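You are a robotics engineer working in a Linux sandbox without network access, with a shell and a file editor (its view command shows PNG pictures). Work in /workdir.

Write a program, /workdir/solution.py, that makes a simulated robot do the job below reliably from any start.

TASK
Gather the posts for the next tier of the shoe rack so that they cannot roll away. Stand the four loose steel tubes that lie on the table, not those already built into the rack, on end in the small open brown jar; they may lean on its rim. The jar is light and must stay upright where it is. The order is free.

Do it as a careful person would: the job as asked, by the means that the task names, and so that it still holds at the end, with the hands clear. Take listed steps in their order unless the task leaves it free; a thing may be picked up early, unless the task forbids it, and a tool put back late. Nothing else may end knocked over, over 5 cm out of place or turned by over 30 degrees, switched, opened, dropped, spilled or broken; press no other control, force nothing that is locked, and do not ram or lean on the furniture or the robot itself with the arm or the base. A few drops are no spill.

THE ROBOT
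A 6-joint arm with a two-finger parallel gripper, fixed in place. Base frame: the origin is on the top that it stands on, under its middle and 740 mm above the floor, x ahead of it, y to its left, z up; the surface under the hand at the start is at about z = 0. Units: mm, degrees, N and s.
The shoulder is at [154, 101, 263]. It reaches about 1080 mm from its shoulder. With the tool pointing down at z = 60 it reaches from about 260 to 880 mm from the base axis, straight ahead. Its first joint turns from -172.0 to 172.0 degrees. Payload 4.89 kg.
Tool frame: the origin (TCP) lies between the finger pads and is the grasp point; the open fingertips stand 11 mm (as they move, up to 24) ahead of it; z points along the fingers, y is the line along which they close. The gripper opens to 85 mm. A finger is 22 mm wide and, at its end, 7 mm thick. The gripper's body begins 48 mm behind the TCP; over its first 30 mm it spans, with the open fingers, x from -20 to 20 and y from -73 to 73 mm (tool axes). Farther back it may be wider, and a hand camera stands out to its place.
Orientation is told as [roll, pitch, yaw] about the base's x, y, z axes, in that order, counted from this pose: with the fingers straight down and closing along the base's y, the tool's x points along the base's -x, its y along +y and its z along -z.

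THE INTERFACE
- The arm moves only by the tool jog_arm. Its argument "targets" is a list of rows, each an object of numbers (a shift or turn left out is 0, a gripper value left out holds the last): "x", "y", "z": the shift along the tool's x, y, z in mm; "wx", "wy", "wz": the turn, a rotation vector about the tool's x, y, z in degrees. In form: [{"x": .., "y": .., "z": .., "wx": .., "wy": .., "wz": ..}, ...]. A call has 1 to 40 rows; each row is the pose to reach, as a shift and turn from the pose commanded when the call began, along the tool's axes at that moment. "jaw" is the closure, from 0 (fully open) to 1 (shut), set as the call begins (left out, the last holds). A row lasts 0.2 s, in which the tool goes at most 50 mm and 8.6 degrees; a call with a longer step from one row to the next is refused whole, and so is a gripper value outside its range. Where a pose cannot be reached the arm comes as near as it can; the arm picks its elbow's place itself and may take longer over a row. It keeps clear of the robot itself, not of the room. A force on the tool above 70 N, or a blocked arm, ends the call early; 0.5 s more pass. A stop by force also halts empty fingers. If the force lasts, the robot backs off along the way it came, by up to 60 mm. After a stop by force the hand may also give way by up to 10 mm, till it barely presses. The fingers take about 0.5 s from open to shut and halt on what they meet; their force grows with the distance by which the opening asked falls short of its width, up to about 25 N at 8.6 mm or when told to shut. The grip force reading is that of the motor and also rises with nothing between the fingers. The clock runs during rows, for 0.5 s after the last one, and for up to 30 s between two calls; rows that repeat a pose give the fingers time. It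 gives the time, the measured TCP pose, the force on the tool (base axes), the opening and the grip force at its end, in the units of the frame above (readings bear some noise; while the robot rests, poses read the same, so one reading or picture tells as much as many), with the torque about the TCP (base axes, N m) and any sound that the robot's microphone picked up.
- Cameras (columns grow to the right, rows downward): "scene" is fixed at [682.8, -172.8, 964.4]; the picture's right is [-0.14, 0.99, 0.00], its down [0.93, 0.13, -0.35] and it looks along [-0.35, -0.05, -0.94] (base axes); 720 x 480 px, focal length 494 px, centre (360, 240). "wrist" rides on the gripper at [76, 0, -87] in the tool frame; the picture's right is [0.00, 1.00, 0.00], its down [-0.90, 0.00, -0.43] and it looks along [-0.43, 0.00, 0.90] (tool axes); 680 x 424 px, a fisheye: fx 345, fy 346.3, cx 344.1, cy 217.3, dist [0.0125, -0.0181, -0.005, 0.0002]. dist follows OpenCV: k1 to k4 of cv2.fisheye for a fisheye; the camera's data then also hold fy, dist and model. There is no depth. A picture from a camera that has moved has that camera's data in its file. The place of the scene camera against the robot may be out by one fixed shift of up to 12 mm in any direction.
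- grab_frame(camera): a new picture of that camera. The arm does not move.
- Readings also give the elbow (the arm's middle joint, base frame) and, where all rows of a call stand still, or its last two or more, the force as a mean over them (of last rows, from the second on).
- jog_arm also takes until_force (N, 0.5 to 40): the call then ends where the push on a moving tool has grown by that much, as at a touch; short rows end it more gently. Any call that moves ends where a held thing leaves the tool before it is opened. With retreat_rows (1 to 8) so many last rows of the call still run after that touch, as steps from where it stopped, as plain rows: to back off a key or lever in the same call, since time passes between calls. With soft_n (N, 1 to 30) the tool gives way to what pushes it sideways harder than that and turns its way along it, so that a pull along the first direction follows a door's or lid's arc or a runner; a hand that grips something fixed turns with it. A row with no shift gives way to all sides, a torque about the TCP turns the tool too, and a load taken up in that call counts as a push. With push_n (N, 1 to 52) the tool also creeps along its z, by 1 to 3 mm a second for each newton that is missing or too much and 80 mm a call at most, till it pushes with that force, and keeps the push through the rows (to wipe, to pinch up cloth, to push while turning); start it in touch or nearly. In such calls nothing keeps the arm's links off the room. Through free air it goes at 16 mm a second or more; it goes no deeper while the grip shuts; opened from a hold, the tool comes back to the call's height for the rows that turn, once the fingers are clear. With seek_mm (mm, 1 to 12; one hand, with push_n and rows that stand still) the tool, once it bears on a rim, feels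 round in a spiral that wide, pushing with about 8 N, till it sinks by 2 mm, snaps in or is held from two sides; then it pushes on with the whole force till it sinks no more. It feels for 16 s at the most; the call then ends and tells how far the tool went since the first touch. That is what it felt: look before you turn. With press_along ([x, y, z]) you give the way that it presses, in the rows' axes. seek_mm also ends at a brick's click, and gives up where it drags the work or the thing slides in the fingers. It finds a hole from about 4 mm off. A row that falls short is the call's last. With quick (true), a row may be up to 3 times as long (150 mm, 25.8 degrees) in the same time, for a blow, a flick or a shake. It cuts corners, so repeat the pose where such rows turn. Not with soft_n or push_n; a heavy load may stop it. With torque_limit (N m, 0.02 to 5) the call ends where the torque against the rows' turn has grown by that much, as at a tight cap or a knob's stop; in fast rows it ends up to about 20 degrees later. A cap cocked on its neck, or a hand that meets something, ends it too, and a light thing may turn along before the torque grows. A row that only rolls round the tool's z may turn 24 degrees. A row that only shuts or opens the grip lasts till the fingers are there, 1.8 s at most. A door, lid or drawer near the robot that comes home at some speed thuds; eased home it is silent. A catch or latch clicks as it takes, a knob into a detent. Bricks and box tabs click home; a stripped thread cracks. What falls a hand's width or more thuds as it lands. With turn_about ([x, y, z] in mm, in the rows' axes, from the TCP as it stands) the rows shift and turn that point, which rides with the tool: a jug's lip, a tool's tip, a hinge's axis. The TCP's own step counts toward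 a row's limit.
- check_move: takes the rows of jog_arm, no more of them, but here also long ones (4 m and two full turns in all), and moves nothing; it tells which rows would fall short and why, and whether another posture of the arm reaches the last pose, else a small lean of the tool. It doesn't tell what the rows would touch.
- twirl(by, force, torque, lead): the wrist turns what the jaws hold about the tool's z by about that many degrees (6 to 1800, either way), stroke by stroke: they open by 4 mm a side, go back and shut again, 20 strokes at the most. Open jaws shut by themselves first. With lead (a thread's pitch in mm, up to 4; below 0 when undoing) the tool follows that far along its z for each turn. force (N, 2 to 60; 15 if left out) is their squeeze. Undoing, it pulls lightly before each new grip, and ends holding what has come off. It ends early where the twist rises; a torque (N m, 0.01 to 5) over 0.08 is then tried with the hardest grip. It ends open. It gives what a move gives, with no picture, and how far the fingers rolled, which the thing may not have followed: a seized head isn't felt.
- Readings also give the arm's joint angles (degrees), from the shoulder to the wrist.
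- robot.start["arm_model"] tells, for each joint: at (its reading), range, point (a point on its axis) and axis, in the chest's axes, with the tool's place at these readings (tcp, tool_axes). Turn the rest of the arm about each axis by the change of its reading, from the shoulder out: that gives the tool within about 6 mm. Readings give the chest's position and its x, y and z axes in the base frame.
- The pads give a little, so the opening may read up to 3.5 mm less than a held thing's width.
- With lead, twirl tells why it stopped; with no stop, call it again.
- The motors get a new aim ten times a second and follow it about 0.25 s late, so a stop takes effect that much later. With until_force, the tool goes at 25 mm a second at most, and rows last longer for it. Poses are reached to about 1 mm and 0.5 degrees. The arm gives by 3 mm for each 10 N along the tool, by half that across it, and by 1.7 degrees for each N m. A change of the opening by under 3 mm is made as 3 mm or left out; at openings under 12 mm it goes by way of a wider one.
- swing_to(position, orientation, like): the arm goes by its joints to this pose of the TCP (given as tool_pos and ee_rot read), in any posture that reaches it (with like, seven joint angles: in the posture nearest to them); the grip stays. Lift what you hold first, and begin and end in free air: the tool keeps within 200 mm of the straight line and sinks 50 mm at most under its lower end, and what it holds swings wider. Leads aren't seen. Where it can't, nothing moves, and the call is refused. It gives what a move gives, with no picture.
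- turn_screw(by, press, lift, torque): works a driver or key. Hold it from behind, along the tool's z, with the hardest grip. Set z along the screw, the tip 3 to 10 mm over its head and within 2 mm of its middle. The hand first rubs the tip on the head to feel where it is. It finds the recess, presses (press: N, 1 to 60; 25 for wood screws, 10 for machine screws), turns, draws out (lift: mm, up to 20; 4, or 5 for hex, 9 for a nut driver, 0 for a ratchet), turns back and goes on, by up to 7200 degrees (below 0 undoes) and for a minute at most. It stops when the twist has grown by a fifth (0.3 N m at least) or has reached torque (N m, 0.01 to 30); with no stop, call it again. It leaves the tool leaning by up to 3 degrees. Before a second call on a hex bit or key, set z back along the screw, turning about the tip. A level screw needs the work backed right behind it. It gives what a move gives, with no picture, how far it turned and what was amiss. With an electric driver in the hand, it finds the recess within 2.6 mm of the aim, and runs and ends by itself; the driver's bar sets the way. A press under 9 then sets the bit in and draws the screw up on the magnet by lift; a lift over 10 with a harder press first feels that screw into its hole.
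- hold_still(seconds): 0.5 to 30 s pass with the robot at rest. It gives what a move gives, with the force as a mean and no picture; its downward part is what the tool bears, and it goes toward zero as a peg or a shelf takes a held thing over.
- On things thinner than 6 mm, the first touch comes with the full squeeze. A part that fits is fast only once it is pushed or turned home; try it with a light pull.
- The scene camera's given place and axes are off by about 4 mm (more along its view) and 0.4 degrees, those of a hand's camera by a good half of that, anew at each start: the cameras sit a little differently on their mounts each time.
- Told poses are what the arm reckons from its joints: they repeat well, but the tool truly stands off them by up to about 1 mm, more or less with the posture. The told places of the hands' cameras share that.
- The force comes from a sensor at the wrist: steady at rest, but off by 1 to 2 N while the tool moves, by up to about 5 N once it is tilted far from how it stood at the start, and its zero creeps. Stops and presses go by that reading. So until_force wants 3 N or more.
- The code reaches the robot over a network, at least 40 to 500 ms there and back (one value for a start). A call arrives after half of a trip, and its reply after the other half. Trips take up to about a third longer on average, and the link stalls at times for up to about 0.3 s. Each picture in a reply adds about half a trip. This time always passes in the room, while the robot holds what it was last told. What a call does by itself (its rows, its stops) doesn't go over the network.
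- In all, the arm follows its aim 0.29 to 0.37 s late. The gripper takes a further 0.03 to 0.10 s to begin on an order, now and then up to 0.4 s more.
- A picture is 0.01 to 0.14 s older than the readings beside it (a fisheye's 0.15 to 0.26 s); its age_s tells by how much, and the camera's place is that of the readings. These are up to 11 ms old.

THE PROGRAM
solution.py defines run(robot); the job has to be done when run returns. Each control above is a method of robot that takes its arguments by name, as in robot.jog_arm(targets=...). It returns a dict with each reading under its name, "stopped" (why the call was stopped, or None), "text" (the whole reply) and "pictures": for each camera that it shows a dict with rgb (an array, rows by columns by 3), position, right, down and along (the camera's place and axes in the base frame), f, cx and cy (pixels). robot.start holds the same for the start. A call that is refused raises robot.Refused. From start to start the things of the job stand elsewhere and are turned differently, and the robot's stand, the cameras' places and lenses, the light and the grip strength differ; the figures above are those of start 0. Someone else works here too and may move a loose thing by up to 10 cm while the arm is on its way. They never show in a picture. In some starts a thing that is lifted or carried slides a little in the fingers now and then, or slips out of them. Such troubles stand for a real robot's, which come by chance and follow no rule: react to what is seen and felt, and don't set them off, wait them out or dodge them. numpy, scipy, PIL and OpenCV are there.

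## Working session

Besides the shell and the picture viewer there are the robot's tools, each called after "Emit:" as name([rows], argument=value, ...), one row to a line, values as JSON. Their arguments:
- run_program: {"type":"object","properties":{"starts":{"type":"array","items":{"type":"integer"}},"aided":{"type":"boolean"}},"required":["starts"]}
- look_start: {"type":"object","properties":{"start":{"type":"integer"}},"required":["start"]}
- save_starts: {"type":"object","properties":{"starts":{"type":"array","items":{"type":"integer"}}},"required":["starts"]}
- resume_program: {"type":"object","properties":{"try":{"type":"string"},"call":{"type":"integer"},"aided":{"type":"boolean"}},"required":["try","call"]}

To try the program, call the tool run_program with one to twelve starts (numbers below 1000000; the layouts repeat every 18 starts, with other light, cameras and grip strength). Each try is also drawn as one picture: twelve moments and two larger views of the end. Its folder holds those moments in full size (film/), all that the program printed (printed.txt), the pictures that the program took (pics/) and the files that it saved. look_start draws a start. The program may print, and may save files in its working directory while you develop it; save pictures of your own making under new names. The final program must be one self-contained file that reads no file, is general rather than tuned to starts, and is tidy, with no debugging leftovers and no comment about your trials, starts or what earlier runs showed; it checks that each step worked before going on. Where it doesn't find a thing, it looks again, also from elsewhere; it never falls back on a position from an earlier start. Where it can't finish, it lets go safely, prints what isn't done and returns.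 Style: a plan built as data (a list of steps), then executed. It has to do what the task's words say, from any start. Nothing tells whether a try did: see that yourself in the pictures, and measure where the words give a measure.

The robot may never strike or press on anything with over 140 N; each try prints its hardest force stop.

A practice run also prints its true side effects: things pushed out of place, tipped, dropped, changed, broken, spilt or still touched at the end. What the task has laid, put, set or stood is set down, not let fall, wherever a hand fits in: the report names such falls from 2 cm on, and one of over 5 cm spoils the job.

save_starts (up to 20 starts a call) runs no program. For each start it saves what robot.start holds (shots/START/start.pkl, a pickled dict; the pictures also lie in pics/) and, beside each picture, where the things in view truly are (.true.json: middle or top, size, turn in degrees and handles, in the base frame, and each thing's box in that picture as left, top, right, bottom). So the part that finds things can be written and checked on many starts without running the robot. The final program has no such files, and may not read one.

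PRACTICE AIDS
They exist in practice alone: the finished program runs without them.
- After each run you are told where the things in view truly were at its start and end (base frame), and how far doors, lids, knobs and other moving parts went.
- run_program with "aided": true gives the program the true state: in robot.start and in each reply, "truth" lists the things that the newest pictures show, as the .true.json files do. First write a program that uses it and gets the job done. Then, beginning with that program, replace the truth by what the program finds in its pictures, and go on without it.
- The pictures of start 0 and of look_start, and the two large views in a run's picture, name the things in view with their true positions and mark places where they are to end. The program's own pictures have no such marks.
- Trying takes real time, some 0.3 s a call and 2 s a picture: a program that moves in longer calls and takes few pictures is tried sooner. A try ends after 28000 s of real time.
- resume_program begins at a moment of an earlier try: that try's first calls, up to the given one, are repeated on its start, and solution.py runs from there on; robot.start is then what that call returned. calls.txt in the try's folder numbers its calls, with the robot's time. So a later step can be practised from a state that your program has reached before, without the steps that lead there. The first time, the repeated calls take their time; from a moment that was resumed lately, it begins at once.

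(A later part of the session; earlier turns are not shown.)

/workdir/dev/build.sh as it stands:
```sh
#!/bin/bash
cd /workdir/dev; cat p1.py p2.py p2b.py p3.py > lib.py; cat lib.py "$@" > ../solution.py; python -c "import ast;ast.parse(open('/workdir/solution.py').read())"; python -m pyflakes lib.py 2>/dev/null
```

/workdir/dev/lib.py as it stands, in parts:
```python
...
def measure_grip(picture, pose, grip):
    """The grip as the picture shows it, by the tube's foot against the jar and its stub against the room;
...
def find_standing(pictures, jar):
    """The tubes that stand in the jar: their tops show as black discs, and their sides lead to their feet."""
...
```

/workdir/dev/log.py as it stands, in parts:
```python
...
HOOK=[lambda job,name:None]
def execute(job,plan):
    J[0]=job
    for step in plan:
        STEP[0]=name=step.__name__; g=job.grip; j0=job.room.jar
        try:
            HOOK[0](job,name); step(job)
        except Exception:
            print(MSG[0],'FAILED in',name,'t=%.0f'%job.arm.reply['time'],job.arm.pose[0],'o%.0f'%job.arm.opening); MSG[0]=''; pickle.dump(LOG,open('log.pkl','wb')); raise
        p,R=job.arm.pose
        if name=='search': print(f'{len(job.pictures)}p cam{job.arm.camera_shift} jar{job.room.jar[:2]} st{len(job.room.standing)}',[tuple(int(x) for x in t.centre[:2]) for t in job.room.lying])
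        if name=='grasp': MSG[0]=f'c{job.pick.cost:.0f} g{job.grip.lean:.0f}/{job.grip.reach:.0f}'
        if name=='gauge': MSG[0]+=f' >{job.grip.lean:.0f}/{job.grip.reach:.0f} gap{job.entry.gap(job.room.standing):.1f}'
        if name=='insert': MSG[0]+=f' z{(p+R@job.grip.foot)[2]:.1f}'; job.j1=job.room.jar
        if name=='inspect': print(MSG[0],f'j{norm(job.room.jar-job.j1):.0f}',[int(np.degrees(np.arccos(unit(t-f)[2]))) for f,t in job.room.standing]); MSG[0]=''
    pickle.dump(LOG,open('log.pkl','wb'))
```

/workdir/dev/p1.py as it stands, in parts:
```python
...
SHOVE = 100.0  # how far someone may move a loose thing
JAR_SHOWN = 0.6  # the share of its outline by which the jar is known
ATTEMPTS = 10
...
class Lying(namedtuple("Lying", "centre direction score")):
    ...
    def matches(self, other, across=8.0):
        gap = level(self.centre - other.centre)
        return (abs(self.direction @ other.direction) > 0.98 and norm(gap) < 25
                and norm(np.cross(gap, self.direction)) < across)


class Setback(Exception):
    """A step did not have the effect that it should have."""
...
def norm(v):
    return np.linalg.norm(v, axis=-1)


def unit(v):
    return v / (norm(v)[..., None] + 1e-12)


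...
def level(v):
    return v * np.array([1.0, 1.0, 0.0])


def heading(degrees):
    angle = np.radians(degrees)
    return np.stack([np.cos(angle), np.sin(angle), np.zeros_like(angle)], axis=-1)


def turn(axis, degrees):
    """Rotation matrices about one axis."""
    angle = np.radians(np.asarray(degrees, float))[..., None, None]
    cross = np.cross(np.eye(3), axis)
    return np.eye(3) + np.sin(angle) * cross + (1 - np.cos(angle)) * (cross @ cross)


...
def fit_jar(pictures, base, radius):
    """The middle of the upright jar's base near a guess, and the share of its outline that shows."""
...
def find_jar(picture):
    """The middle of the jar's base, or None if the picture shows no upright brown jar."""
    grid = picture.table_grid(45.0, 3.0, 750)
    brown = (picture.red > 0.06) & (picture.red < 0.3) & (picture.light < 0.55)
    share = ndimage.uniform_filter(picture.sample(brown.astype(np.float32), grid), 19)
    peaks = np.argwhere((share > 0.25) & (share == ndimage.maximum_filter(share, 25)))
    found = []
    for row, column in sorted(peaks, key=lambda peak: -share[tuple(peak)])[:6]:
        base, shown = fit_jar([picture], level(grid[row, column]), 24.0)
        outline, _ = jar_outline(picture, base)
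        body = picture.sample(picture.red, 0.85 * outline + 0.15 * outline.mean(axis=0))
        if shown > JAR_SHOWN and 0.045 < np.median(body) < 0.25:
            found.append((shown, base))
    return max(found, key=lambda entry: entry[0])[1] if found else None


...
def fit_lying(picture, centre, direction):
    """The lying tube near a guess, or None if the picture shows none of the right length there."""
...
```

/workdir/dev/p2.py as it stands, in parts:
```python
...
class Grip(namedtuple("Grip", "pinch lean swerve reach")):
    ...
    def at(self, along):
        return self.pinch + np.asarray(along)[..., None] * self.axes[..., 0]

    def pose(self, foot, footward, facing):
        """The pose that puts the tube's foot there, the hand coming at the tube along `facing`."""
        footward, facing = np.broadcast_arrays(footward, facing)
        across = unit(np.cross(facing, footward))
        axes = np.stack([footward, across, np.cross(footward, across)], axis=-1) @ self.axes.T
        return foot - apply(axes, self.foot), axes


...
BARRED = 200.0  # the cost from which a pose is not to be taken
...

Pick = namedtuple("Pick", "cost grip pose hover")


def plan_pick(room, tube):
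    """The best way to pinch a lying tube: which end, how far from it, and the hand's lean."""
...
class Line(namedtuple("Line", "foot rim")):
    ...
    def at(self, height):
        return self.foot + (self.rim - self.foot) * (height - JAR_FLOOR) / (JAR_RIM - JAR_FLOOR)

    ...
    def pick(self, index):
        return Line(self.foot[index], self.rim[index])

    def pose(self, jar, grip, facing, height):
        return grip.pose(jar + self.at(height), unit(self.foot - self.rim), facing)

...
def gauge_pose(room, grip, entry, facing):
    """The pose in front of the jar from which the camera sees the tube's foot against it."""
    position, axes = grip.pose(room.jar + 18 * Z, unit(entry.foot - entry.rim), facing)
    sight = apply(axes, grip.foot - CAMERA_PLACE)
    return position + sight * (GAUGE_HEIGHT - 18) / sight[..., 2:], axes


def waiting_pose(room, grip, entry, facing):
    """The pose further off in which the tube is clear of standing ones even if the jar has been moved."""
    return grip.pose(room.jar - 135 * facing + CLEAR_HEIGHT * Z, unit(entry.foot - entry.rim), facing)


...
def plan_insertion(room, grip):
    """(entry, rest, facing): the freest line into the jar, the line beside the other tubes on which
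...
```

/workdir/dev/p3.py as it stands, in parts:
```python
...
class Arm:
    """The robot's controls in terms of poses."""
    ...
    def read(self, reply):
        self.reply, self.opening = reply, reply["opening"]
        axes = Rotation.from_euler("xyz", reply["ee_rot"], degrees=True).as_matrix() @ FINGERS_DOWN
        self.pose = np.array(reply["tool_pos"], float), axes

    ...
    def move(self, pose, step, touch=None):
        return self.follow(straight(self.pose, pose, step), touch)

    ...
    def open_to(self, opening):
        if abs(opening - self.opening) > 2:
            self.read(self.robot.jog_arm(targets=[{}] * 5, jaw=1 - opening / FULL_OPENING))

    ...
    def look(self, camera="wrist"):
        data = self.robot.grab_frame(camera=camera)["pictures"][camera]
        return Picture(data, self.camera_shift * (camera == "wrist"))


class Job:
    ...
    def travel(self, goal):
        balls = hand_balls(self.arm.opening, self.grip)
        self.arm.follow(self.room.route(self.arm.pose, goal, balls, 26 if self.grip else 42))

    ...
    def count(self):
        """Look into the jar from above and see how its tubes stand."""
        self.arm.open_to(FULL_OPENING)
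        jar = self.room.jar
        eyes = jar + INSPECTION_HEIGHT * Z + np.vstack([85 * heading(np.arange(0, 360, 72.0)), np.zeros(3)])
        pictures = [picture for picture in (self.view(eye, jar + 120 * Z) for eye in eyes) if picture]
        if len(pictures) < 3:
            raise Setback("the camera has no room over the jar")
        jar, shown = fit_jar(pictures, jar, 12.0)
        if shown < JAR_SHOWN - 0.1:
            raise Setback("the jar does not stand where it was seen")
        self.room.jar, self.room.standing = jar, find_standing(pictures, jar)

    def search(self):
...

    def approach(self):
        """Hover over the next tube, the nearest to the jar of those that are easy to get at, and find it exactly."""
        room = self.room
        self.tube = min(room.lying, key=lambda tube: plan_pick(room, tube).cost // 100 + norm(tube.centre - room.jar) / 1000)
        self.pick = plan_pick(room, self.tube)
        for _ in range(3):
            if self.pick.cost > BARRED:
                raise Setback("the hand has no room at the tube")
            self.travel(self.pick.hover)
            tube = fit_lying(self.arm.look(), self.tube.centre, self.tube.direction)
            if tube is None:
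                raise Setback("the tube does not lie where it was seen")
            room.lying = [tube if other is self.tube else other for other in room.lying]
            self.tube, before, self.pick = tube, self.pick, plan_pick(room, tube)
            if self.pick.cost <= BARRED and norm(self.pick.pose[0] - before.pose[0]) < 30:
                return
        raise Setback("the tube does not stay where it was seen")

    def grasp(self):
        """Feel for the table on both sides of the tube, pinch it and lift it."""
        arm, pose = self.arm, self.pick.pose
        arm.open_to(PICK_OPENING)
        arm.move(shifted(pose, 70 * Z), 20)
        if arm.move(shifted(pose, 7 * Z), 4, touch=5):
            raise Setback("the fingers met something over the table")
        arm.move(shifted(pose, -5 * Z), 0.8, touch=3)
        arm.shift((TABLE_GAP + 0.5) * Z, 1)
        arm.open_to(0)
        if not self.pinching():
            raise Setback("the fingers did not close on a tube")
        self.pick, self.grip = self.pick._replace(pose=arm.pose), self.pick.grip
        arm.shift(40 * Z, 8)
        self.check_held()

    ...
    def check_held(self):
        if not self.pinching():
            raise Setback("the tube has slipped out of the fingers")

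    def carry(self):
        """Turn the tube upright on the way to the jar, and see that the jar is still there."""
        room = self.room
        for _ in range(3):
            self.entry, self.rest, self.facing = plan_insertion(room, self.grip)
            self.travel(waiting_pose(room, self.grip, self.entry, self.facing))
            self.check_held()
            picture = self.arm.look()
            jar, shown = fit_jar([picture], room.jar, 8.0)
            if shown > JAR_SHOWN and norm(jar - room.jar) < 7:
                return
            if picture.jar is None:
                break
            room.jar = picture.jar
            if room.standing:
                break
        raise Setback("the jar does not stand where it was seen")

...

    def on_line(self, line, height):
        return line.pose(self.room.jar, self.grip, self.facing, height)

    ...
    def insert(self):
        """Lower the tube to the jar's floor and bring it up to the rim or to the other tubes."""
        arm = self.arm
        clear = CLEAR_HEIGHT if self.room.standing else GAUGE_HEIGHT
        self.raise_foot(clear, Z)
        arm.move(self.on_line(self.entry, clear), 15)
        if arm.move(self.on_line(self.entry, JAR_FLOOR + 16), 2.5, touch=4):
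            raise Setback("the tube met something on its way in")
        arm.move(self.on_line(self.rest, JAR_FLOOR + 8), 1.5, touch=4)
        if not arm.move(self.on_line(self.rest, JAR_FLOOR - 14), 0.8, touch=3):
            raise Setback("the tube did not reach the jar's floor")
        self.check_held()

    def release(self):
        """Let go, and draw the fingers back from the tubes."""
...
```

```bash
cd /workdir/dev; python - <<'EOF'
s=open('p1.py').read()
s=s.replace("JAR_SHOWN = 0.6 ","JAR_SHOWN = 0.55 ").replace("if shown > JAR_SHOWN and 0.045","if shown > JAR_SHOWN + 0.07 and 0.045")
open('p1.py','w').write(s)
s=open('p2.py').read()
s=s.replace('''Pick = namedtuple("Pick", "cost grip pose hover")
''','''class Pick(namedtuple("Pick", "cost grip pose hover")):
    """A way to pinch a lying tube, with the pose for the last look before it."""

    def following(self, before, after):
        """The same pinch on a tube that turns out to lie a little differently."""
        spin = turn(Z, np.degrees(np.arcsin(np.cross(before.direction, after.direction)[2])))
        return self._replace(pose=(after.centre + spin @ (self.pose[0] - before.centre), spin @ self.pose[1]))
''')
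open('p2.py','w').write(s)
s=open('p3.py').read()
old=s[s.index("    def approach(self):"):s.index("    def grasp(self):")]
new='''    def approach(self):
        """Hover over the next tube, the nearest to the jar of those that are easy to get at, and find it exactly."""
        room = self.room
        picks = [(tube, plan_pick(room, tube)) for tube in room.lying]
        self.tube, pick = min(picks, key=lambda pair: pair[1].cost // (BARRED / 2) + norm(pair[0].centre - room.jar) / 1000)
        if pick.cost > BARRED:
            raise Setback("the hand has no room at any tube")
        self.travel(pick.hover)
        found = fit_lying(self.arm.look(), self.tube.centre, self.tube.direction)
        if found is None or not found.matches(self.tube, 12):
            raise Setback("the tube does not lie where it was seen")
        self.pick = pick.following(self.tube, found)

'''
s=s.replace(old,new)
old=s[s.index("    def carry(self):"):s.index("    def on_line(self")]
new='''    def find_jar_again(self, pictures, radius):
        """The jar's place within that radius of where it was last seen."""
        jar, shown = fit_jar(pictures, self.room.jar, radius)
        if shown < JAR_SHOWN:
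            raise Setback("the jar does not stand where it was seen")
        return jar

    def carry(self):
        """Turn the tube upright on the way to the jar, and follow the jar if it has been moved."""
        room = self.room
        for _ in range(3):
            self.entry, self.rest, self.facing = plan_insertion(room, self.grip)
            self.travel(waiting_pose(room, self.grip, self.entry, self.facing))
            self.check_held()
            jar = self.find_jar_again([self.arm.look()], SHOVE + 10)
            if norm(jar - room.jar) < 8:
                return
            room.jar = jar
            if room.standing:
                break
        raise Setback("the jar has been moved")

    def gauge(self):
        """Measure in one picture how the tube sits in the fingers and where the jar is."""
        arm, room = self.arm, self.room
        for _ in range(4):
            arm.move(gauge_pose(room, self.grip, self.entry, self.facing), 15)
            self.check_held()
            picture = arm.look()
            room.jar = self.find_jar_again([picture], 8.0)
            grip = measure_grip(picture, arm.pose, self.grip)
            if grip is None:
                raise Setback("the tube does not sit in the fingers as it should")
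            before, self.grip = self.grip, grip
            if norm(grip.foot - before.foot) < 6:
                return
        raise Setback("the tube keeps shifting in the fingers")

'''
s=s.replace(old,new)
s=s.replace('''            raise Setback("the tube did not reach the jar's floor")
        self.check_held()
''','''            raise Setback("the tube did not reach the jar's floor")
        self.check_held()
        self.find_jar_again([arm.look()], 8.0)
''')
s=s.replace('''        jar, shown = fit_jar(pictures, jar, 12.0)
        if shown < JAR_SHOWN - 0.1:
            raise Setback("the jar does not stand where it was seen")
        self.room.jar, self.room.standing = jar, find_standing(pictures, jar)
''','''        self.room.jar = self.find_jar_again(pictures, 12.0)
        self.room.standing = find_standing(pictures, self.room.jar)
''')
open('p3.py','w').write(s)
EOF
cat > inj.py <<'EOF'


# ---- dev fault injection
RNG=[None]; DONE=set(); CUT=[None]
_follow=Arm.follow
def follow(self,path,touch=None):
    if CUT[0] is not None:
        k=max(1,int(CUT[0]*len(path[0]))); CUT[0]=None
        _follow(self,(path[0][:k],path[1][:k]),touch); print('DROP at',self.pose[0],'foot',self.pose[0]+self.pose[1]@J[0].grip.foot)
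        self.open_to(25); self.open_to(0); raise Setback('injected drop')
    return _follow(self,path,touch)
Arm.follow=follow
def hook(job,name):
    if RNG[0] is None: RNG[0]=np.random.default_rng(int(abs(job.arm.robot.start['pictures']['scene']['position'][0])*1000))
    r=RNG[0]; key=(len(job.room.standing),name)
    if key in DONE: return
    DONE.add(key); f=FAULTS.get(key)
    if f=='jar': d=r.uniform(30,100)*heading(r.uniform(0,360)); job.room.jar=job.room.jar+d; print('JAR belief',d)
    if f=='drop': CUT[0]=r.uniform(.1,1)
    if f=='miss':
        p,R=job.pick.pose; d=r.choice([-1,1])*r.uniform(10,35)*R[:,1]; job.pick=job.pick._replace(pose=(p+d,R)); print('MISS',d)
    if f=='slide':
        p,R=job.pick.pose; d=r.uniform(-18,8); job.pick=job.pick._replace(pose=(p+d*unit(level(R[:,2])),R)); print('SLIDE %.0f'%d)
    if f=='pivot':
        d=r.choice([-1,1])*r.uniform(2,6); job.grip=job.grip._replace(lean=job.grip.lean+d); print('PIVOT %.0f'%d)
HOOK[0]=hook
FAULTS={(0,'carry'):'jar',(1,'grasp'):'miss',(2,'carry'):'drop',(3,'grasp'):'slide'}
EOF
./build.sh log.py inj.py
```

```text
(no output)
```

Emit:
run_program(starts=[124,125,126,127,128,129])

```text
start 124: the program ran to its end; ended at 600 s after 276 calls; force stops 0; side effects: none; picture: runs/014_start124/film.png
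truly, at the start (base frame, mm): loose steel tube middle [501.0, 21.0, 5.0], turned -45.0 degrees; brown jar middle [297.0, -363.0, 40.0], turned 5.0 degrees; loose steel tube middle [544.0, -22.0, 5.0], turned -45.0 degrees; loose steel tube middle [586.0, -64.0, 5.0], turned -45.0 degrees; loose steel tube middle [515.0, -262.0, 5.0], turned -45.0 degrees
truly, at the end (base frame, mm): loose steel tube middle [295.0, -365.0, 82.0], turned 104.0 degrees; brown jar middle [297.0, -363.0, 40.0], turned 5.0 degrees; loose steel tube middle [285.0, -356.0, 82.0], turned 99.0 degrees; loose steel tube middle [288.0, -374.0, 82.0], turned -87.0 degrees; loose steel tube middle [283.0, -365.0, 82.0], turned -81.0 degrees
truly, parts that move: carton lid turns from 0 (shut) to 170 (open) degrees: -0 at the start, -0 to -0 on the way, -0 at the end
5p cam[-0.5 -0.5 -4.8] jar[ 297.7 -364.3] st0 [(503, 20), (518, -261), (544, -22), (587, -63)]
JAR belief [ 41.9 -22.7   0. ]
c4 g35/116 >35/116 gap14.0 z3.6 j1 [9]
MISS [ 9.9 -9.8 -0. ]
 FAILED in grasp t=145 [640.  -29.3  33.8] o28
Setback: the fingers met something over the table.
7p cam[ 0.1 -0.6 -4.6] jar[ 297.4 -363.8] st1 [(586, -63), (544, -21), (502, 21)]
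c5 g45/131 >46/130 gap5.1 z3.8 j0 [9, 11]
DROP at [ 484.3 -102.6  215.8] foot [562.9 -21.9 153.4]
c0 g45/118 FAILED in carry t=329 [ 484.3 -102.5  215.7] o0
Setback: injected drop.
7p cam[ 0.4 -1.  -4.6] jar[ 297.3 -363.8] st2 [(501, 21), (482, -97)]
c1 g45/118 >48/118 gap5.5 z2.9 j2 [14, 10, 11]
SLIDE -6
c94 g35/116 >35/122 gap3.2 z3.2 j1 [13, 11, 12, 14]
Done: 4 tubes stand in the jar.

start 125: the program ran to its end; ended at 627 s after 287 calls; force stops 0; side effects: none; picture: runs/014_start125/film.png
truly, at the start (base frame, mm): loose steel tube middle [501.0, 21.0, 5.0], turned -45.0 degrees; brown jar middle [286.0, -439.0, 40.0], turned -174.0 degrees; loose steel tube middle [544.0, -22.0, 5.0], turned -45.0 degrees; loose steel tube middle [586.0, -64.0, 5.0], turned -45.0 degrees; loose steel tube middle [515.0, -262.0, 5.0], turned -45.0 degrees; flask cup middle [759.0, -394.0, 232.0], turned -25.0 degrees; mate cup middle [689.0, -325.0, 49.0], turned -45.0 degrees; vacuum flask middle [759.0, -394.0, 118.0], turned -25.0 degrees; phone middle [648.0, -157.0, 50.0], turned -85.0 degrees
truly, at the end (base frame, mm): loose steel tube middle [285.0, -440.0, 81.0], turned -103.0 degrees; brown jar middle [286.0, -439.0, 40.0], turned -174.0 degrees; loose steel tube middle [283.0, -425.0, 83.0], turned 84.0 degrees; loose steel tube middle [275.0, -444.0, 78.0], turned -88.0 degrees; loose steel tube middle [274.0, -432.0, 82.0], turned -56.0 degrees; flask cup middle [759.0, -394.0, 232.0], turned -25.0 degrees; mate cup middle [689.0, -325.0, 49.0], turned -45.0 degrees; vacuum flask middle [759.0, -394.0, 118.0], turned -25.0 degrees; phone middle [648.0, -157.0, 50.0], turned -85.0 degrees
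truly, parts that move: carton lid turns from 0 (shut) to 170 (open) degrees: -0 at the start, -0 to -0 on the way, -0 at the end; drill chuck turns from 0 (shut) to 360 (open) degrees: -0 at the start, -0 to -0 on the way, -0 at the end
11p cam[ 0.5 -1.4  2. ] jar[ 287.5 -440.3] st0 [(517, -263), (587, -65), (544, -24), (502, 19)]
JAR belief [-30.5  27.1   0. ]
c4 g35/116 >35/114 gap14.0 z4.6 j1 [8]
MISS [-9.8  9.8  0. ]
 FAILED in grasp t=171 [620.5 -12.5  34.9] o0
Setback: the fingers did not close on a tube.
7p cam[ 0.3 -2.1  1.8] jar[ 286.8 -440.7] st1 [(585, -66), (543, -22), (501, 19)]
c12 g45/131 >45/129 gap6.1 z3.6 j3 [10, 24]
DROP at [ 486.6 -241.6  230.1] foot [ 555.9 -188.   135.6]
c0 g45/118 FAILED in carry t=358 [ 486.6 -241.6  230. ] o0
Setback: injected drop.
7p cam[-0.2 -1.5  2. ] jar[ 287.6 -440.7] st2 [(501, 21), (415, -265)]
c4 g35/116 >34/116 gap3.0 z4.0 j2 [7, 10, 23]
SLIDE -3
c96 g35/116 >35/119 gap0.5 z3.4 j2 [16, 23, 9, 13]
Done: 4 tubes stand in the jar.

start 126: the program ran to its end; ended at 775 s after 296 calls; force stops 0; side effects: none; picture: runs/014_start126/film.png
truly, at the start (base frame, mm): loose steel tube middle [537.0, -15.0, 5.0], turned -45.0 degrees; brown jar middle [395.0, -442.0, 40.0], turned 168.0 degrees; loose steel tube middle [579.0, -57.0, 5.0], turned -45.0 degrees; loose steel tube middle [622.0, -99.0, 5.0], turned -45.0 degrees; loose steel tube middle [551.0, -297.0, 5.0], turned -45.0 degrees; rack shelf middle [647.0, 284.0, 23.0], turned -45.0 degrees; flat side panel middle [470.0, 62.0, 1.0], its own corners [[353.0, 32.0, 1.0], [427.0, -51.0, 1.0], [588.0, 91.0, 0.0], [514.0, 175.0, 0.0]], 100% lying open; rack shelf middle [360.0, 326.0, 110.0], turned -119.0 degrees; flat side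 panel middle [421.0, 24.0, 0.0], its own corners [[305.0, -10.0, 0.0], [383.0, -91.0, 0.0], [538.0, 59.0, 0.0], [460.0, 139.0, 0.0]], 100% lying open; phone middle [684.0, -193.0, 50.0], turned -84.0 degrees; inner tier side panel middle [184.0, 192.0, 110.0], its own corners [[135.0, 219.0, 18.0], [233.0, 165.0, 18.0], [233.0, 165.0, 202.0], [135.0, 219.0, 202.0]], 5% lying open
truly, at the end (base frame, mm): loose steel tube middle [382.0, -435.0, 82.0], turned 118.0 degrees; brown jar middle [394.0, -442.0, 40.0], turned 169.0 degrees; loose steel tube middle [395.0, -456.0, 83.0], turned 105.0 degrees; loose steel tube middle [380.0, -445.0, 83.0], turned 129.0 degrees; loose steel tube middle [385.0, -454.0, 83.0], turned 12.0 degrees; rack shelf middle [647.0, 284.0, 23.0], turned -45.0 degrees; flat side panel middle [470.0, 62.0, 1.0], its own corners [[353.0, 32.0, 1.0], [427.0, -51.0, 1.0], [588.0, 91.0, 0.0], [514.0, 175.0, 0.0]], 100% lying open; rack shelf middle [360.0, 326.0, 110.0], turned -119.0 degrees; flat side panel middle [421.0, 24.0, 0.0], its own corners [[305.0, -10.0, 0.0], [383.0, -91.0, 0.0], [538.0, 59.0, 0.0], [460.0, 139.0, 0.0]], 100% lying open; phone middle [684.0, -193.0, 50.0], turned -84.0 degrees; inner tier side panel middle [184.0, 192.0, 110.0], its own corners [[135.0, 219.0, 18.0], [233.0, 165.0, 18.0], [233.0, 165.0, 202.0], [135.0, 219.0, 202.0]], 5% lying open
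truly, parts that move: carton lid turns from 0 (shut) to 170 (open) degrees: -0 at the start, -0 to -0 on the way, -0 at the end; drill chuck turns from 0 (shut) to 360 (open) degrees: -0 at the start, -0 to -0 on the way, -0 at the end; clutch ring turns from -80 (shut) to 80 (open) degrees: -0 at the start, -0 to -0 on the way, -0 at the end; gear switch slides from 0 (shut) to 10 (open) mm: 0 at the start, 0 to 0 on the way, 0 at the end; drill trigger slides from 0 (shut) to 7 (open) mm: -0 at the start, -0 to -0 on the way, -0 at the end
11p cam[ 0.1  0.2 -0.8] jar[ 394.9 -441.7] st0 [(578, -56), (620, -99), (535, -14), (550, -297)]
JAR belief [ -4.  -77.6   0. ]
c4 g35/116 >37/116 gap14.0 z4.0 j3 [7]
MISS [ 11.3 -11.4   0. ]
 FAILED in grasp t=221 [ 589.4 -154.5   33.3] o28
Setback: the fingers met something over the table.
8p cam[ 0.5 -0.1 -0.8] jar[ 394.5 -441.4] st1 [(533, -15), (616, -99), (575, -58)]
c9 g45/131 >50/131 gap7.2 z3.6 j2 [8, 8]
DROP at [ 536.  -127.5  325.5] foot [620.8 -42.  279.8]
c3 g45/118 FAILED in carry t=447 [ 536.  -127.5  325.4] o0
Setback: injected drop.
7p cam[ 0.6  0.7 -0.8] jar[ 395.2 -441.4] st2 [(526, -130), (535, -14)]
c1 g45/118 >48/118 gap5.8 z4.4 j2 [7, 9, 11]
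SLIDE 5
c93 g35/116 >37/112 gap4.6 z4.7 j2 [11, 9, 10, 8]
Done: 4 tubes stand in the jar.

start 127: the program ran to its end; ended at 750 s after 291 calls; force stops 0; side effects: none; picture: runs/014_start127/film.png
truly, at the start (base frame, mm): loose steel tube middle [390.0, 319.0, 5.0], turned 0.0 degrees; brown jar middle [420.0, 46.0, 40.0], turned 70.0 degrees; loose steel tube middle [450.0, 319.0, 5.0], turned 0.0 degrees; loose steel tube middle [510.0, 319.0, 5.0], turned 0.0 degrees; loose steel tube middle [600.0, 129.0, 5.0], turned 0.0 degrees; rack shelf middle [257.0, 609.0, 23.0], turned 0.0 degrees; flat side panel middle [289.0, 326.0, 1.0], its own corners [[227.0, 222.0, 1.0], [338.0, 215.0, 1.0], [351.0, 430.0, 0.0], [240.0, 437.0, 0.0]], 100% lying open; phone middle [620.0, 297.0, 50.0], turned -40.0 degrees; flat side panel middle [281.0, 265.0, 0.0], its own corners [[223.0, 158.0, 0.0], [335.0, 157.0, 0.0], [339.0, 371.0, 0.0], [227.0, 373.0, 0.0]], 100% lying open; carton lid middle [688.0, 383.0, 55.0], turned to -0.0 degrees (shut 0.0, open 170.0); blue tub middle [672.0, 582.0, 37.0], turned 0.0 degrees; rack shelf middle [24.0, 436.0, 110.0], turned -74.0 degrees; green carton middle [688.0, 383.0, 27.0], turned -39.0 degrees; clear plastic bag middle [743.0, 580.0, 73.0], its own corners [[597.0, 543.0, 64.0], [843.0, 437.0, 60.0], [933.0, 605.0, 92.0], [635.0, 734.0, 60.0]], 90% lying open
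truly, at the end (base frame, mm): loose steel tube middle [407.0, 40.0, 82.0], turned -7.0 degrees; brown jar middle [420.0, 46.0, 40.0], turned 70.0 degrees; loose steel tube middle [425.0, 33.0, 82.0], turned 104.0 degrees; loose steel tube middle [418.0, 42.0, 82.0], turned 152.0 degrees; loose steel tube middle [415.0, 32.0, 82.0], turned -26.0 degrees; rack shelf middle [257.0, 609.0, 23.0], turned 0.0 degrees; flat side panel middle [289.0, 326.0, 1.0], its own corners [[227.0, 222.0, 1.0], [338.0, 215.0, 1.0], [351.0, 430.0, 0.0], [240.0, 437.0, 0.0]], 100% lying open; phone middle [620.0, 297.0, 50.0], turned -40.0 degrees; flat side panel middle [281.0, 265.0, 0.0], its own corners [[223.0, 158.0, 0.0], [335.0, 157.0, 0.0], [339.0, 371.0, 0.0], [227.0, 373.0, 0.0]], 100% lying open; carton lid middle [688.0, 383.0, 55.0], turned to -0.0 degrees (shut 0.0, open 170.0); blue tub middle [672.0, 582.0, 37.0], turned 0.0 degrees; rack shelf middle [24.0, 436.0, 110.0], turned -74.0 degrees; green carton middle [688.0, 383.0, 27.0], turned -39.0 degrees; clear plastic bag middle [743.0, 580.0, 73.0], its own corners [[597.0, 543.0, 64.0], [843.0, 437.0, 60.0], [933.0, 605.0, 92.0], [635.0, 734.0, 60.0]], 90% lying open
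truly, parts that move: carton lid turns from 0 (shut) to 170 (open) degrees: -0 at the start, -0 to -0 on the way, -0 at the end; drill chuck turns from 0 (shut) to 360 (open) degrees: -0 at the start, -0 to -0 on the way, -0 at the end; clutch ring turns from -80 (shut) to 80 (open) degrees: -0 at the start, -0 to -0 on the way, -0 at the end; gear switch slides from 0 (shut) to 10 (open) mm: 0 at the start, 0 to 0 on the way, 0 at the end; drill trigger slides from 0 (shut) to 7 (open) mm: -0 at the start, -0 to -0 on the way, -0 at the end; battery catch turns from 0 (shut) to 14 (open) degrees: -0 at the start, -0 to -0 on the way, -0 at the end
10p cam[-0.8 -0.2  1.6] jar[420.9  46.3] st0 [(510, 319), (451, 320), (390, 318), (600, 129)]
JAR belief [-11.4 -87.7   0. ]
c4 g35/116 >36/116 gap14.0 z2.8 j2 [10]
MISS [30.2 -0.6 -0. ]
 FAILED in grasp t=198 [421.7 360.6  28.2] o0
Setback: the fingers did not close on a tube.
6p cam[-1.2 -0.4  2.2] jar[420.8  45.9] st1 [(511, 318), (451, 319), (391, 318)]
c94 g45/118 >45/118 gap6.1 z3.2 j0 [10, 11]
DROP at [458.2 250.  257.3] foot [460.1 368.1 206. ]
c1 g45/118 FAILED in carry t=398 [458.3 250.  257.2] o0
Setback: injected drop.
9p cam[-0.7 -0.4  2. ] jar[420.7  46.5] st2 [(510, 319), (441, 239)]
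c3 g45/118 >46/120 gap5.0 z2.9 j1 [11, 10, 12]
SLIDE -4
c13 g45/131 >45/138 gap3.8 z2.9 j1 [11, 11, 11, 12]
Done: 4 tubes stand in the jar.

start 128: the program ran to its end; ended at 621 s after 277 calls; force stops 0; side effects: none; picture: runs/014_start128/film.png
truly, at the start (base frame, mm): loose steel tube middle [537.0, -15.0, 5.0], turned -45.0 degrees; brown jar middle [262.0, -164.0, 40.0], turned 148.0 degrees; loose steel tube middle [579.0, -57.0, 5.0], turned -45.0 degrees; loose steel tube middle [622.0, -99.0, 5.0], turned -45.0 degrees; loose steel tube middle [551.0, -297.0, 5.0], turned -45.0 degrees; flat side panel middle [470.0, 62.0, 1.0], its own corners [[353.0, 32.0, 1.0], [427.0, -51.0, 1.0], [588.0, 91.0, 0.0], [514.0, 175.0, 0.0]], 100% lying open; flat side panel middle [421.0, 24.0, 0.0], its own corners [[305.0, -10.0, 0.0], [383.0, -91.0, 0.0], [538.0, 59.0, 0.0], [460.0, 139.0, 0.0]], 100% lying open; inner tier steel tube middle [187.0, 190.0, 211.0], turned -119.0 degrees; panel sleeve middle [184.0, 192.0, 211.0], turned -119.0 degrees; rack shelf middle [360.0, 326.0, 110.0], turned -119.0 degrees; phone middle [684.0, -193.0, 50.0], turned -84.0 degrees; rack shelf middle [647.0, 284.0, 23.0], turned -45.0 degrees; inner tier side panel middle [184.0, 192.0, 110.0], its own corners [[135.0, 219.0, 18.0], [233.0, 165.0, 18.0], [233.0, 165.0, 202.0], [135.0, 219.0, 202.0]], 5% lying open
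truly, at the end (base frame, mm): loose steel tube middle [248.0, -167.0, 82.0], turned 95.0 degrees; brown jar middle [262.0, -164.0, 40.0], turned 148.0 degrees; loose steel tube middle [249.0, -157.0, 82.0], turned 126.0 degrees; loose steel tube middle [262.0, -171.0, 83.0], turned 98.0 degrees; loose steel tube middle [253.0, -176.0, 83.0], turned -89.0 degrees; flat side panel middle [470.0, 62.0, 1.0], its own corners [[353.0, 32.0, 1.0], [427.0, -51.0, 1.0], [588.0, 91.0, 0.0], [514.0, 175.0, 0.0]], 100% lying open; flat side panel middle [421.0, 24.0, 0.0], its own corners [[305.0, -10.0, 0.0], [383.0, -91.0, 0.0], [538.0, 59.0, 0.0], [460.0, 139.0, 0.0]], 100% lying open; inner tier steel tube middle [187.0, 190.0, 211.0], turned -119.0 degrees; panel sleeve middle [184.0, 192.0, 211.0], turned -119.0 degrees; rack shelf middle [360.0, 326.0, 110.0], turned -119.0 degrees; phone middle [684.0, -193.0, 50.0], turned -84.0 degrees; rack shelf middle [647.0, 284.0, 23.0], turned -45.0 degrees; inner tier side panel middle [184.0, 192.0, 110.0], its own corners [[135.0, 219.0, 18.0], [233.0, 165.0, 18.0], [233.0, 165.0, 202.0], [135.0, 219.0, 202.0]], 5% lying open
truly, parts that move: carton lid turns from 0 (shut) to 170 (open) degrees: -0 at the start, -0 to -0 on the way, -0 at the end; drill chuck turns from 0 (shut) to 360 (open) degrees: -0 at the start, -0 to -0 on the way, -0 at the end; clutch ring turns from -80 (shut) to 80 (open) degrees: -0 at the start, -0 to -0 on the way, -0 at the end; gear switch slides from 0 (shut) to 10 (open) mm: 0 at the start, 0 to 0 on the way, 0 at the end; drill trigger slides from 0 (shut) to 7 (open) mm: -0 at the start, -0 to -0 on the way, -0 at the end; battery catch turns from 0 (shut) to 14 (open) degrees: -0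 at the start, -0 to -0 on the way, -0 at the end
9p cam[-2.4 -1.6  1.4] jar[ 262.6 -162.5] st0 [(537, -12), (622, -98), (580, -55), (552, -295)]
JAR belief [-46.  -32.2   0. ]
c77 g35/116 >35/116 gap14.0 z4.7 j3 [8]
MISS [ 23.1 -23.3   0. ]
 FAILED in grasp t=174 [ 545.8 -349.8   26.6] o0
Setback: the fingers did not close on a tube.
8p cam[-2.4 -1.8  2. ] jar[ 262.3 -162.4] st1 [(622, -98), (580, -55), (551, -296)]
c14 g35/116 >34/113 gap6.2 z6.0 j2 [10, 8]
DROP at [562.2 -51.4 160.2] foot [445.  -71.7 130.2]
c4 g35/116 FAILED in carry t=367 [562.2 -51.4 160.1] o0
Setback: injected drop.
6p cam[-2.7 -1.8  1.8] jar[ 262.2 -162.6] st2 [(526, -72), (621, -98)]
c6 g35/116 >37/117 gap5.1 z4.5 j2 [9, 10, 12]
SLIDE 6
c21 g45/131 >45/126 gap3.8 z3.7 j2 [9, 10, 13, 12]
Done: 4 tubes stand in the jar.

start 129: the program ran to its end; ended at 662 s after 302 calls; force stops 0; side effects: none; picture: runs/014_start129/film.png
truly, at the start (base frame, mm): loose steel tube middle [537.0, -15.0, 5.0], turned -45.0 degrees; brown jar middle [245.0, -358.0, 40.0], turned 73.0 degrees; loose steel tube middle [579.0, -57.0, 5.0], turned -45.0 degrees; loose steel tube middle [622.0, -100.0, 5.0], turned -45.0 degrees; loose steel tube middle [551.0, -298.0, 5.0], turned -45.0 degrees; rack shelf middle [360.0, 326.0, 110.0], turned -119.0 degrees; inner tier steel tube middle [187.0, 190.0, 211.0], turned -119.0 degrees; panel sleeve middle [184.0, 192.0, 211.0], turned -119.0 degrees; inner tier steel tube middle [382.0, 545.0, 211.0], turned -119.0 degrees; panel sleeve middle [379.0, 547.0, 211.0], turned -119.0 degrees; inner tier side panel middle [184.0, 192.0, 110.0], its own corners [[135.0, 219.0, 18.0], [233.0, 165.0, 18.0], [233.0, 165.0, 202.0], [135.0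, 219.0, 202.0]], 5% lying open; rack shelf middle [648.0, 284.0, 23.0], turned -45.0 degrees; flat side panel middle [470.0, 62.0, 1.0], its own corners [[353.0, 32.0, 1.0], [427.0, -52.0, 1.0], [588.0, 91.0, 0.0], [514.0, 175.0, 0.0]], 100% lying open; flat side panel middle [421.0, 24.0, 0.0], its own corners [[305.0, -10.0, 0.0], [383.0, -91.0, 0.0], [538.0, 58.0, 0.0], [460.0, 139.0, 0.0]], 100% lying open; rack shelf middle [210.0, 409.0, 110.0], turned -119.0 degrees; inner tier side panel middle [379.0, 547.0, 110.0], its own corners [[428.0, 520.0, 18.0], [330.0, 574.0, 18.0], [330.0, 574.0, 202.0], [428.0, 520.0, 202.0]], 5% lying open
truly, at the end (base frame, mm): loose steel tube middle [234.0, -367.0, 82.0], turned 88.0 degrees; brown jar middle [245.0, -357.0, 40.0], turned 73.0 degrees; loose steel tube middle [234.0, -348.0, 83.0], turned 122.0 degrees; loose steel tube middle [248.0, -370.0, 78.0], turned 84.0 degrees; loose steel tube middle [231.0, -358.0, 83.0], turned -94.0 degrees; rack shelf middle [360.0, 326.0, 110.0], turned -119.0 degrees; inner tier steel tube middle [187.0, 190.0, 211.0], turned -119.0 degrees; panel sleeve middle [184.0, 192.0, 211.0], turned -119.0 degrees; inner tier steel tube middle [382.0, 545.0, 211.0], turned -119.0 degrees; panel sleeve middle [379.0, 547.0, 211.0], turned -119.0 degrees; rack shelf middle [648.0, 284.0, 23.0], turned -45.0 degrees; flat side panel middle [470.0, 62.0, 1.0], its own corners [[353.0, 32.0, 1.0], [427.0, -52.0, 1.0], [588.0, 91.0, 0.0], [514.0, 175.0, 0.0]], 100% lying open; inner tier side panel middle [184.0, 192.0, 110.0], its own corners [[135.0, 219.0, 18.0], [233.0, 165.0, 18.0], [233.0, 165.0, 202.0], [135.0, 219.0, 202.0]], 5% lying open; flat side panel middle [421.0, 24.0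, 0.0], its own corners [[305.0, -10.0, 0.0], [383.0, -91.0, 0.0], [538.0, 58.0, 0.0], [460.0, 139.0, 0.0]], 100% lying open; rack shelf middle [210.0, 409.0, 110.0], turned -119.0 degrees; inner tier side panel middle [379.0, 547.0, 110.0], its own corners [[428.0, 520.0, 18.0], [330.0, 574.0, 18.0], [330.0, 574.0, 202.0], [428.0, 520.0, 202.0]], 5% lying open
truly, parts that move: carton lid turns from 0 (shut) to 170 (open) degrees: -0 at the start, -0 to -0 on the way, -0 at the end; drill chuck turns from 0 (shut) to 360 (open) degrees: -0 at the start, -0 to -0 on the way, -0 at the end; clutch ring turns from -80 (shut) to 80 (open) degrees: -0 at the start, -0 to -0 on the way, -0 at the end; gear switch slides from 0 (shut) to 10 (open) mm: 0 at the start, 0 to 0 on the way, 0 at the end; drill trigger slides from 0 (shut) to 7 (open) mm: -0 at the start, -0 to -0 on the way, -0 at the end; battery catch turns from 0 (shut) to 14 (open) degrees: -0 at the start, -0 to -0 on the way, -0 at the end
12p cam[-0.1  0.1 -0.4] jar[ 244.6 -358. ] st0 [(620, -97), (535, -11), (578, -54), (550, -295)]
JAR belief [ -6.7 -31.9   0. ]
c4 g35/116 >40/114 gap14.0 z4.1 j2 [9]
MISS [-17.7  17.5  -0. ]
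 FAILED in grasp t=182 [529.1 -72.6  32.7] o0
Setback: the fingers did not close on a tube.
11p cam[ 0.1  0.  -0.4] jar[ 244.3 -358. ] st1 [(621, -97), (578, -54), (535, -12)]
c6 g35/116 >35/114 gap6.6 z4.8 j1 [9, 9]
DROP at [ 533.8 -174.6  284.7] foot [ 434.6 -123.   234.2]
c67 g35/116 FAILED in carry t=392 [ 533.7 -174.6  284.7] o0
Setback: injected drop.
7p cam[ 0.2 -0.9  0.2] jar[ 244.3 -359. ] st2 [(620, -99), (498, -185)]
c7 g25/110 >26/110 gap5.8 z2.5 j4 [9, 16, 12]
SLIDE 6
c13 g45/131 >49/126 gap0.6 z3.2 j2 [7, 10, 14, 24]
Done: 4 tubes stand in the jar.
```

```bash
cd /workdir/dev; python - <<'EOF'
s=open('inj.py').read()
s=s[:s.index('FAULTS={')]+'''FAULTS={(k,'carry'):'drop' for k in range(4)}
ATTEMPTS=14
'''
s=s.replace("""    if key in DONE: return
    DONE.add(key);""","""    if DONE.count(key)>=2: return
    DONE.append(key);""").replace("DONE=set()","DONE=[]")
s=s.replace("print('DROP at',self.pose[0],'foot',self.pose[0]+self.pose[1]@J[0].grip.foot)","print('DROP',(self.pose[0]+self.pose[1]@J[0].grip.at(40.)).astype(int),end=' ')")
open('inj2.py','w').write(s)
s=open('log.py').read()
s=s.replace("""print(MSG[0],'FAILED in',name,'t=%.0f'%job.arm.reply['time'],job.arm.pose[0],'o%.0f'%job.arm.opening)""","""print(MSG[0],'X',name,'t=%.0f'%job.arm.reply['time'],end=' ')""")
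s=s.replace("""print(f'{len(job.pictures)}p cam{job.arm.camera_shift} jar{job.room.jar[:2]} st{len(job.room.standing)}',[tuple(int(x) for x in t.centre[:2]) for t in job.room.lying])""","""print(f'{len(job.pictures)}p st{len(job.room.standing)}',' '.join('%d,%d'%tuple(t.centre[:2])+('' if t.score>.8 else '?') for t in job.room.lying))""")
open('log.py','w').write(s)
EOF
./build.sh log.py inj2.py
```

```text
(no output)
```

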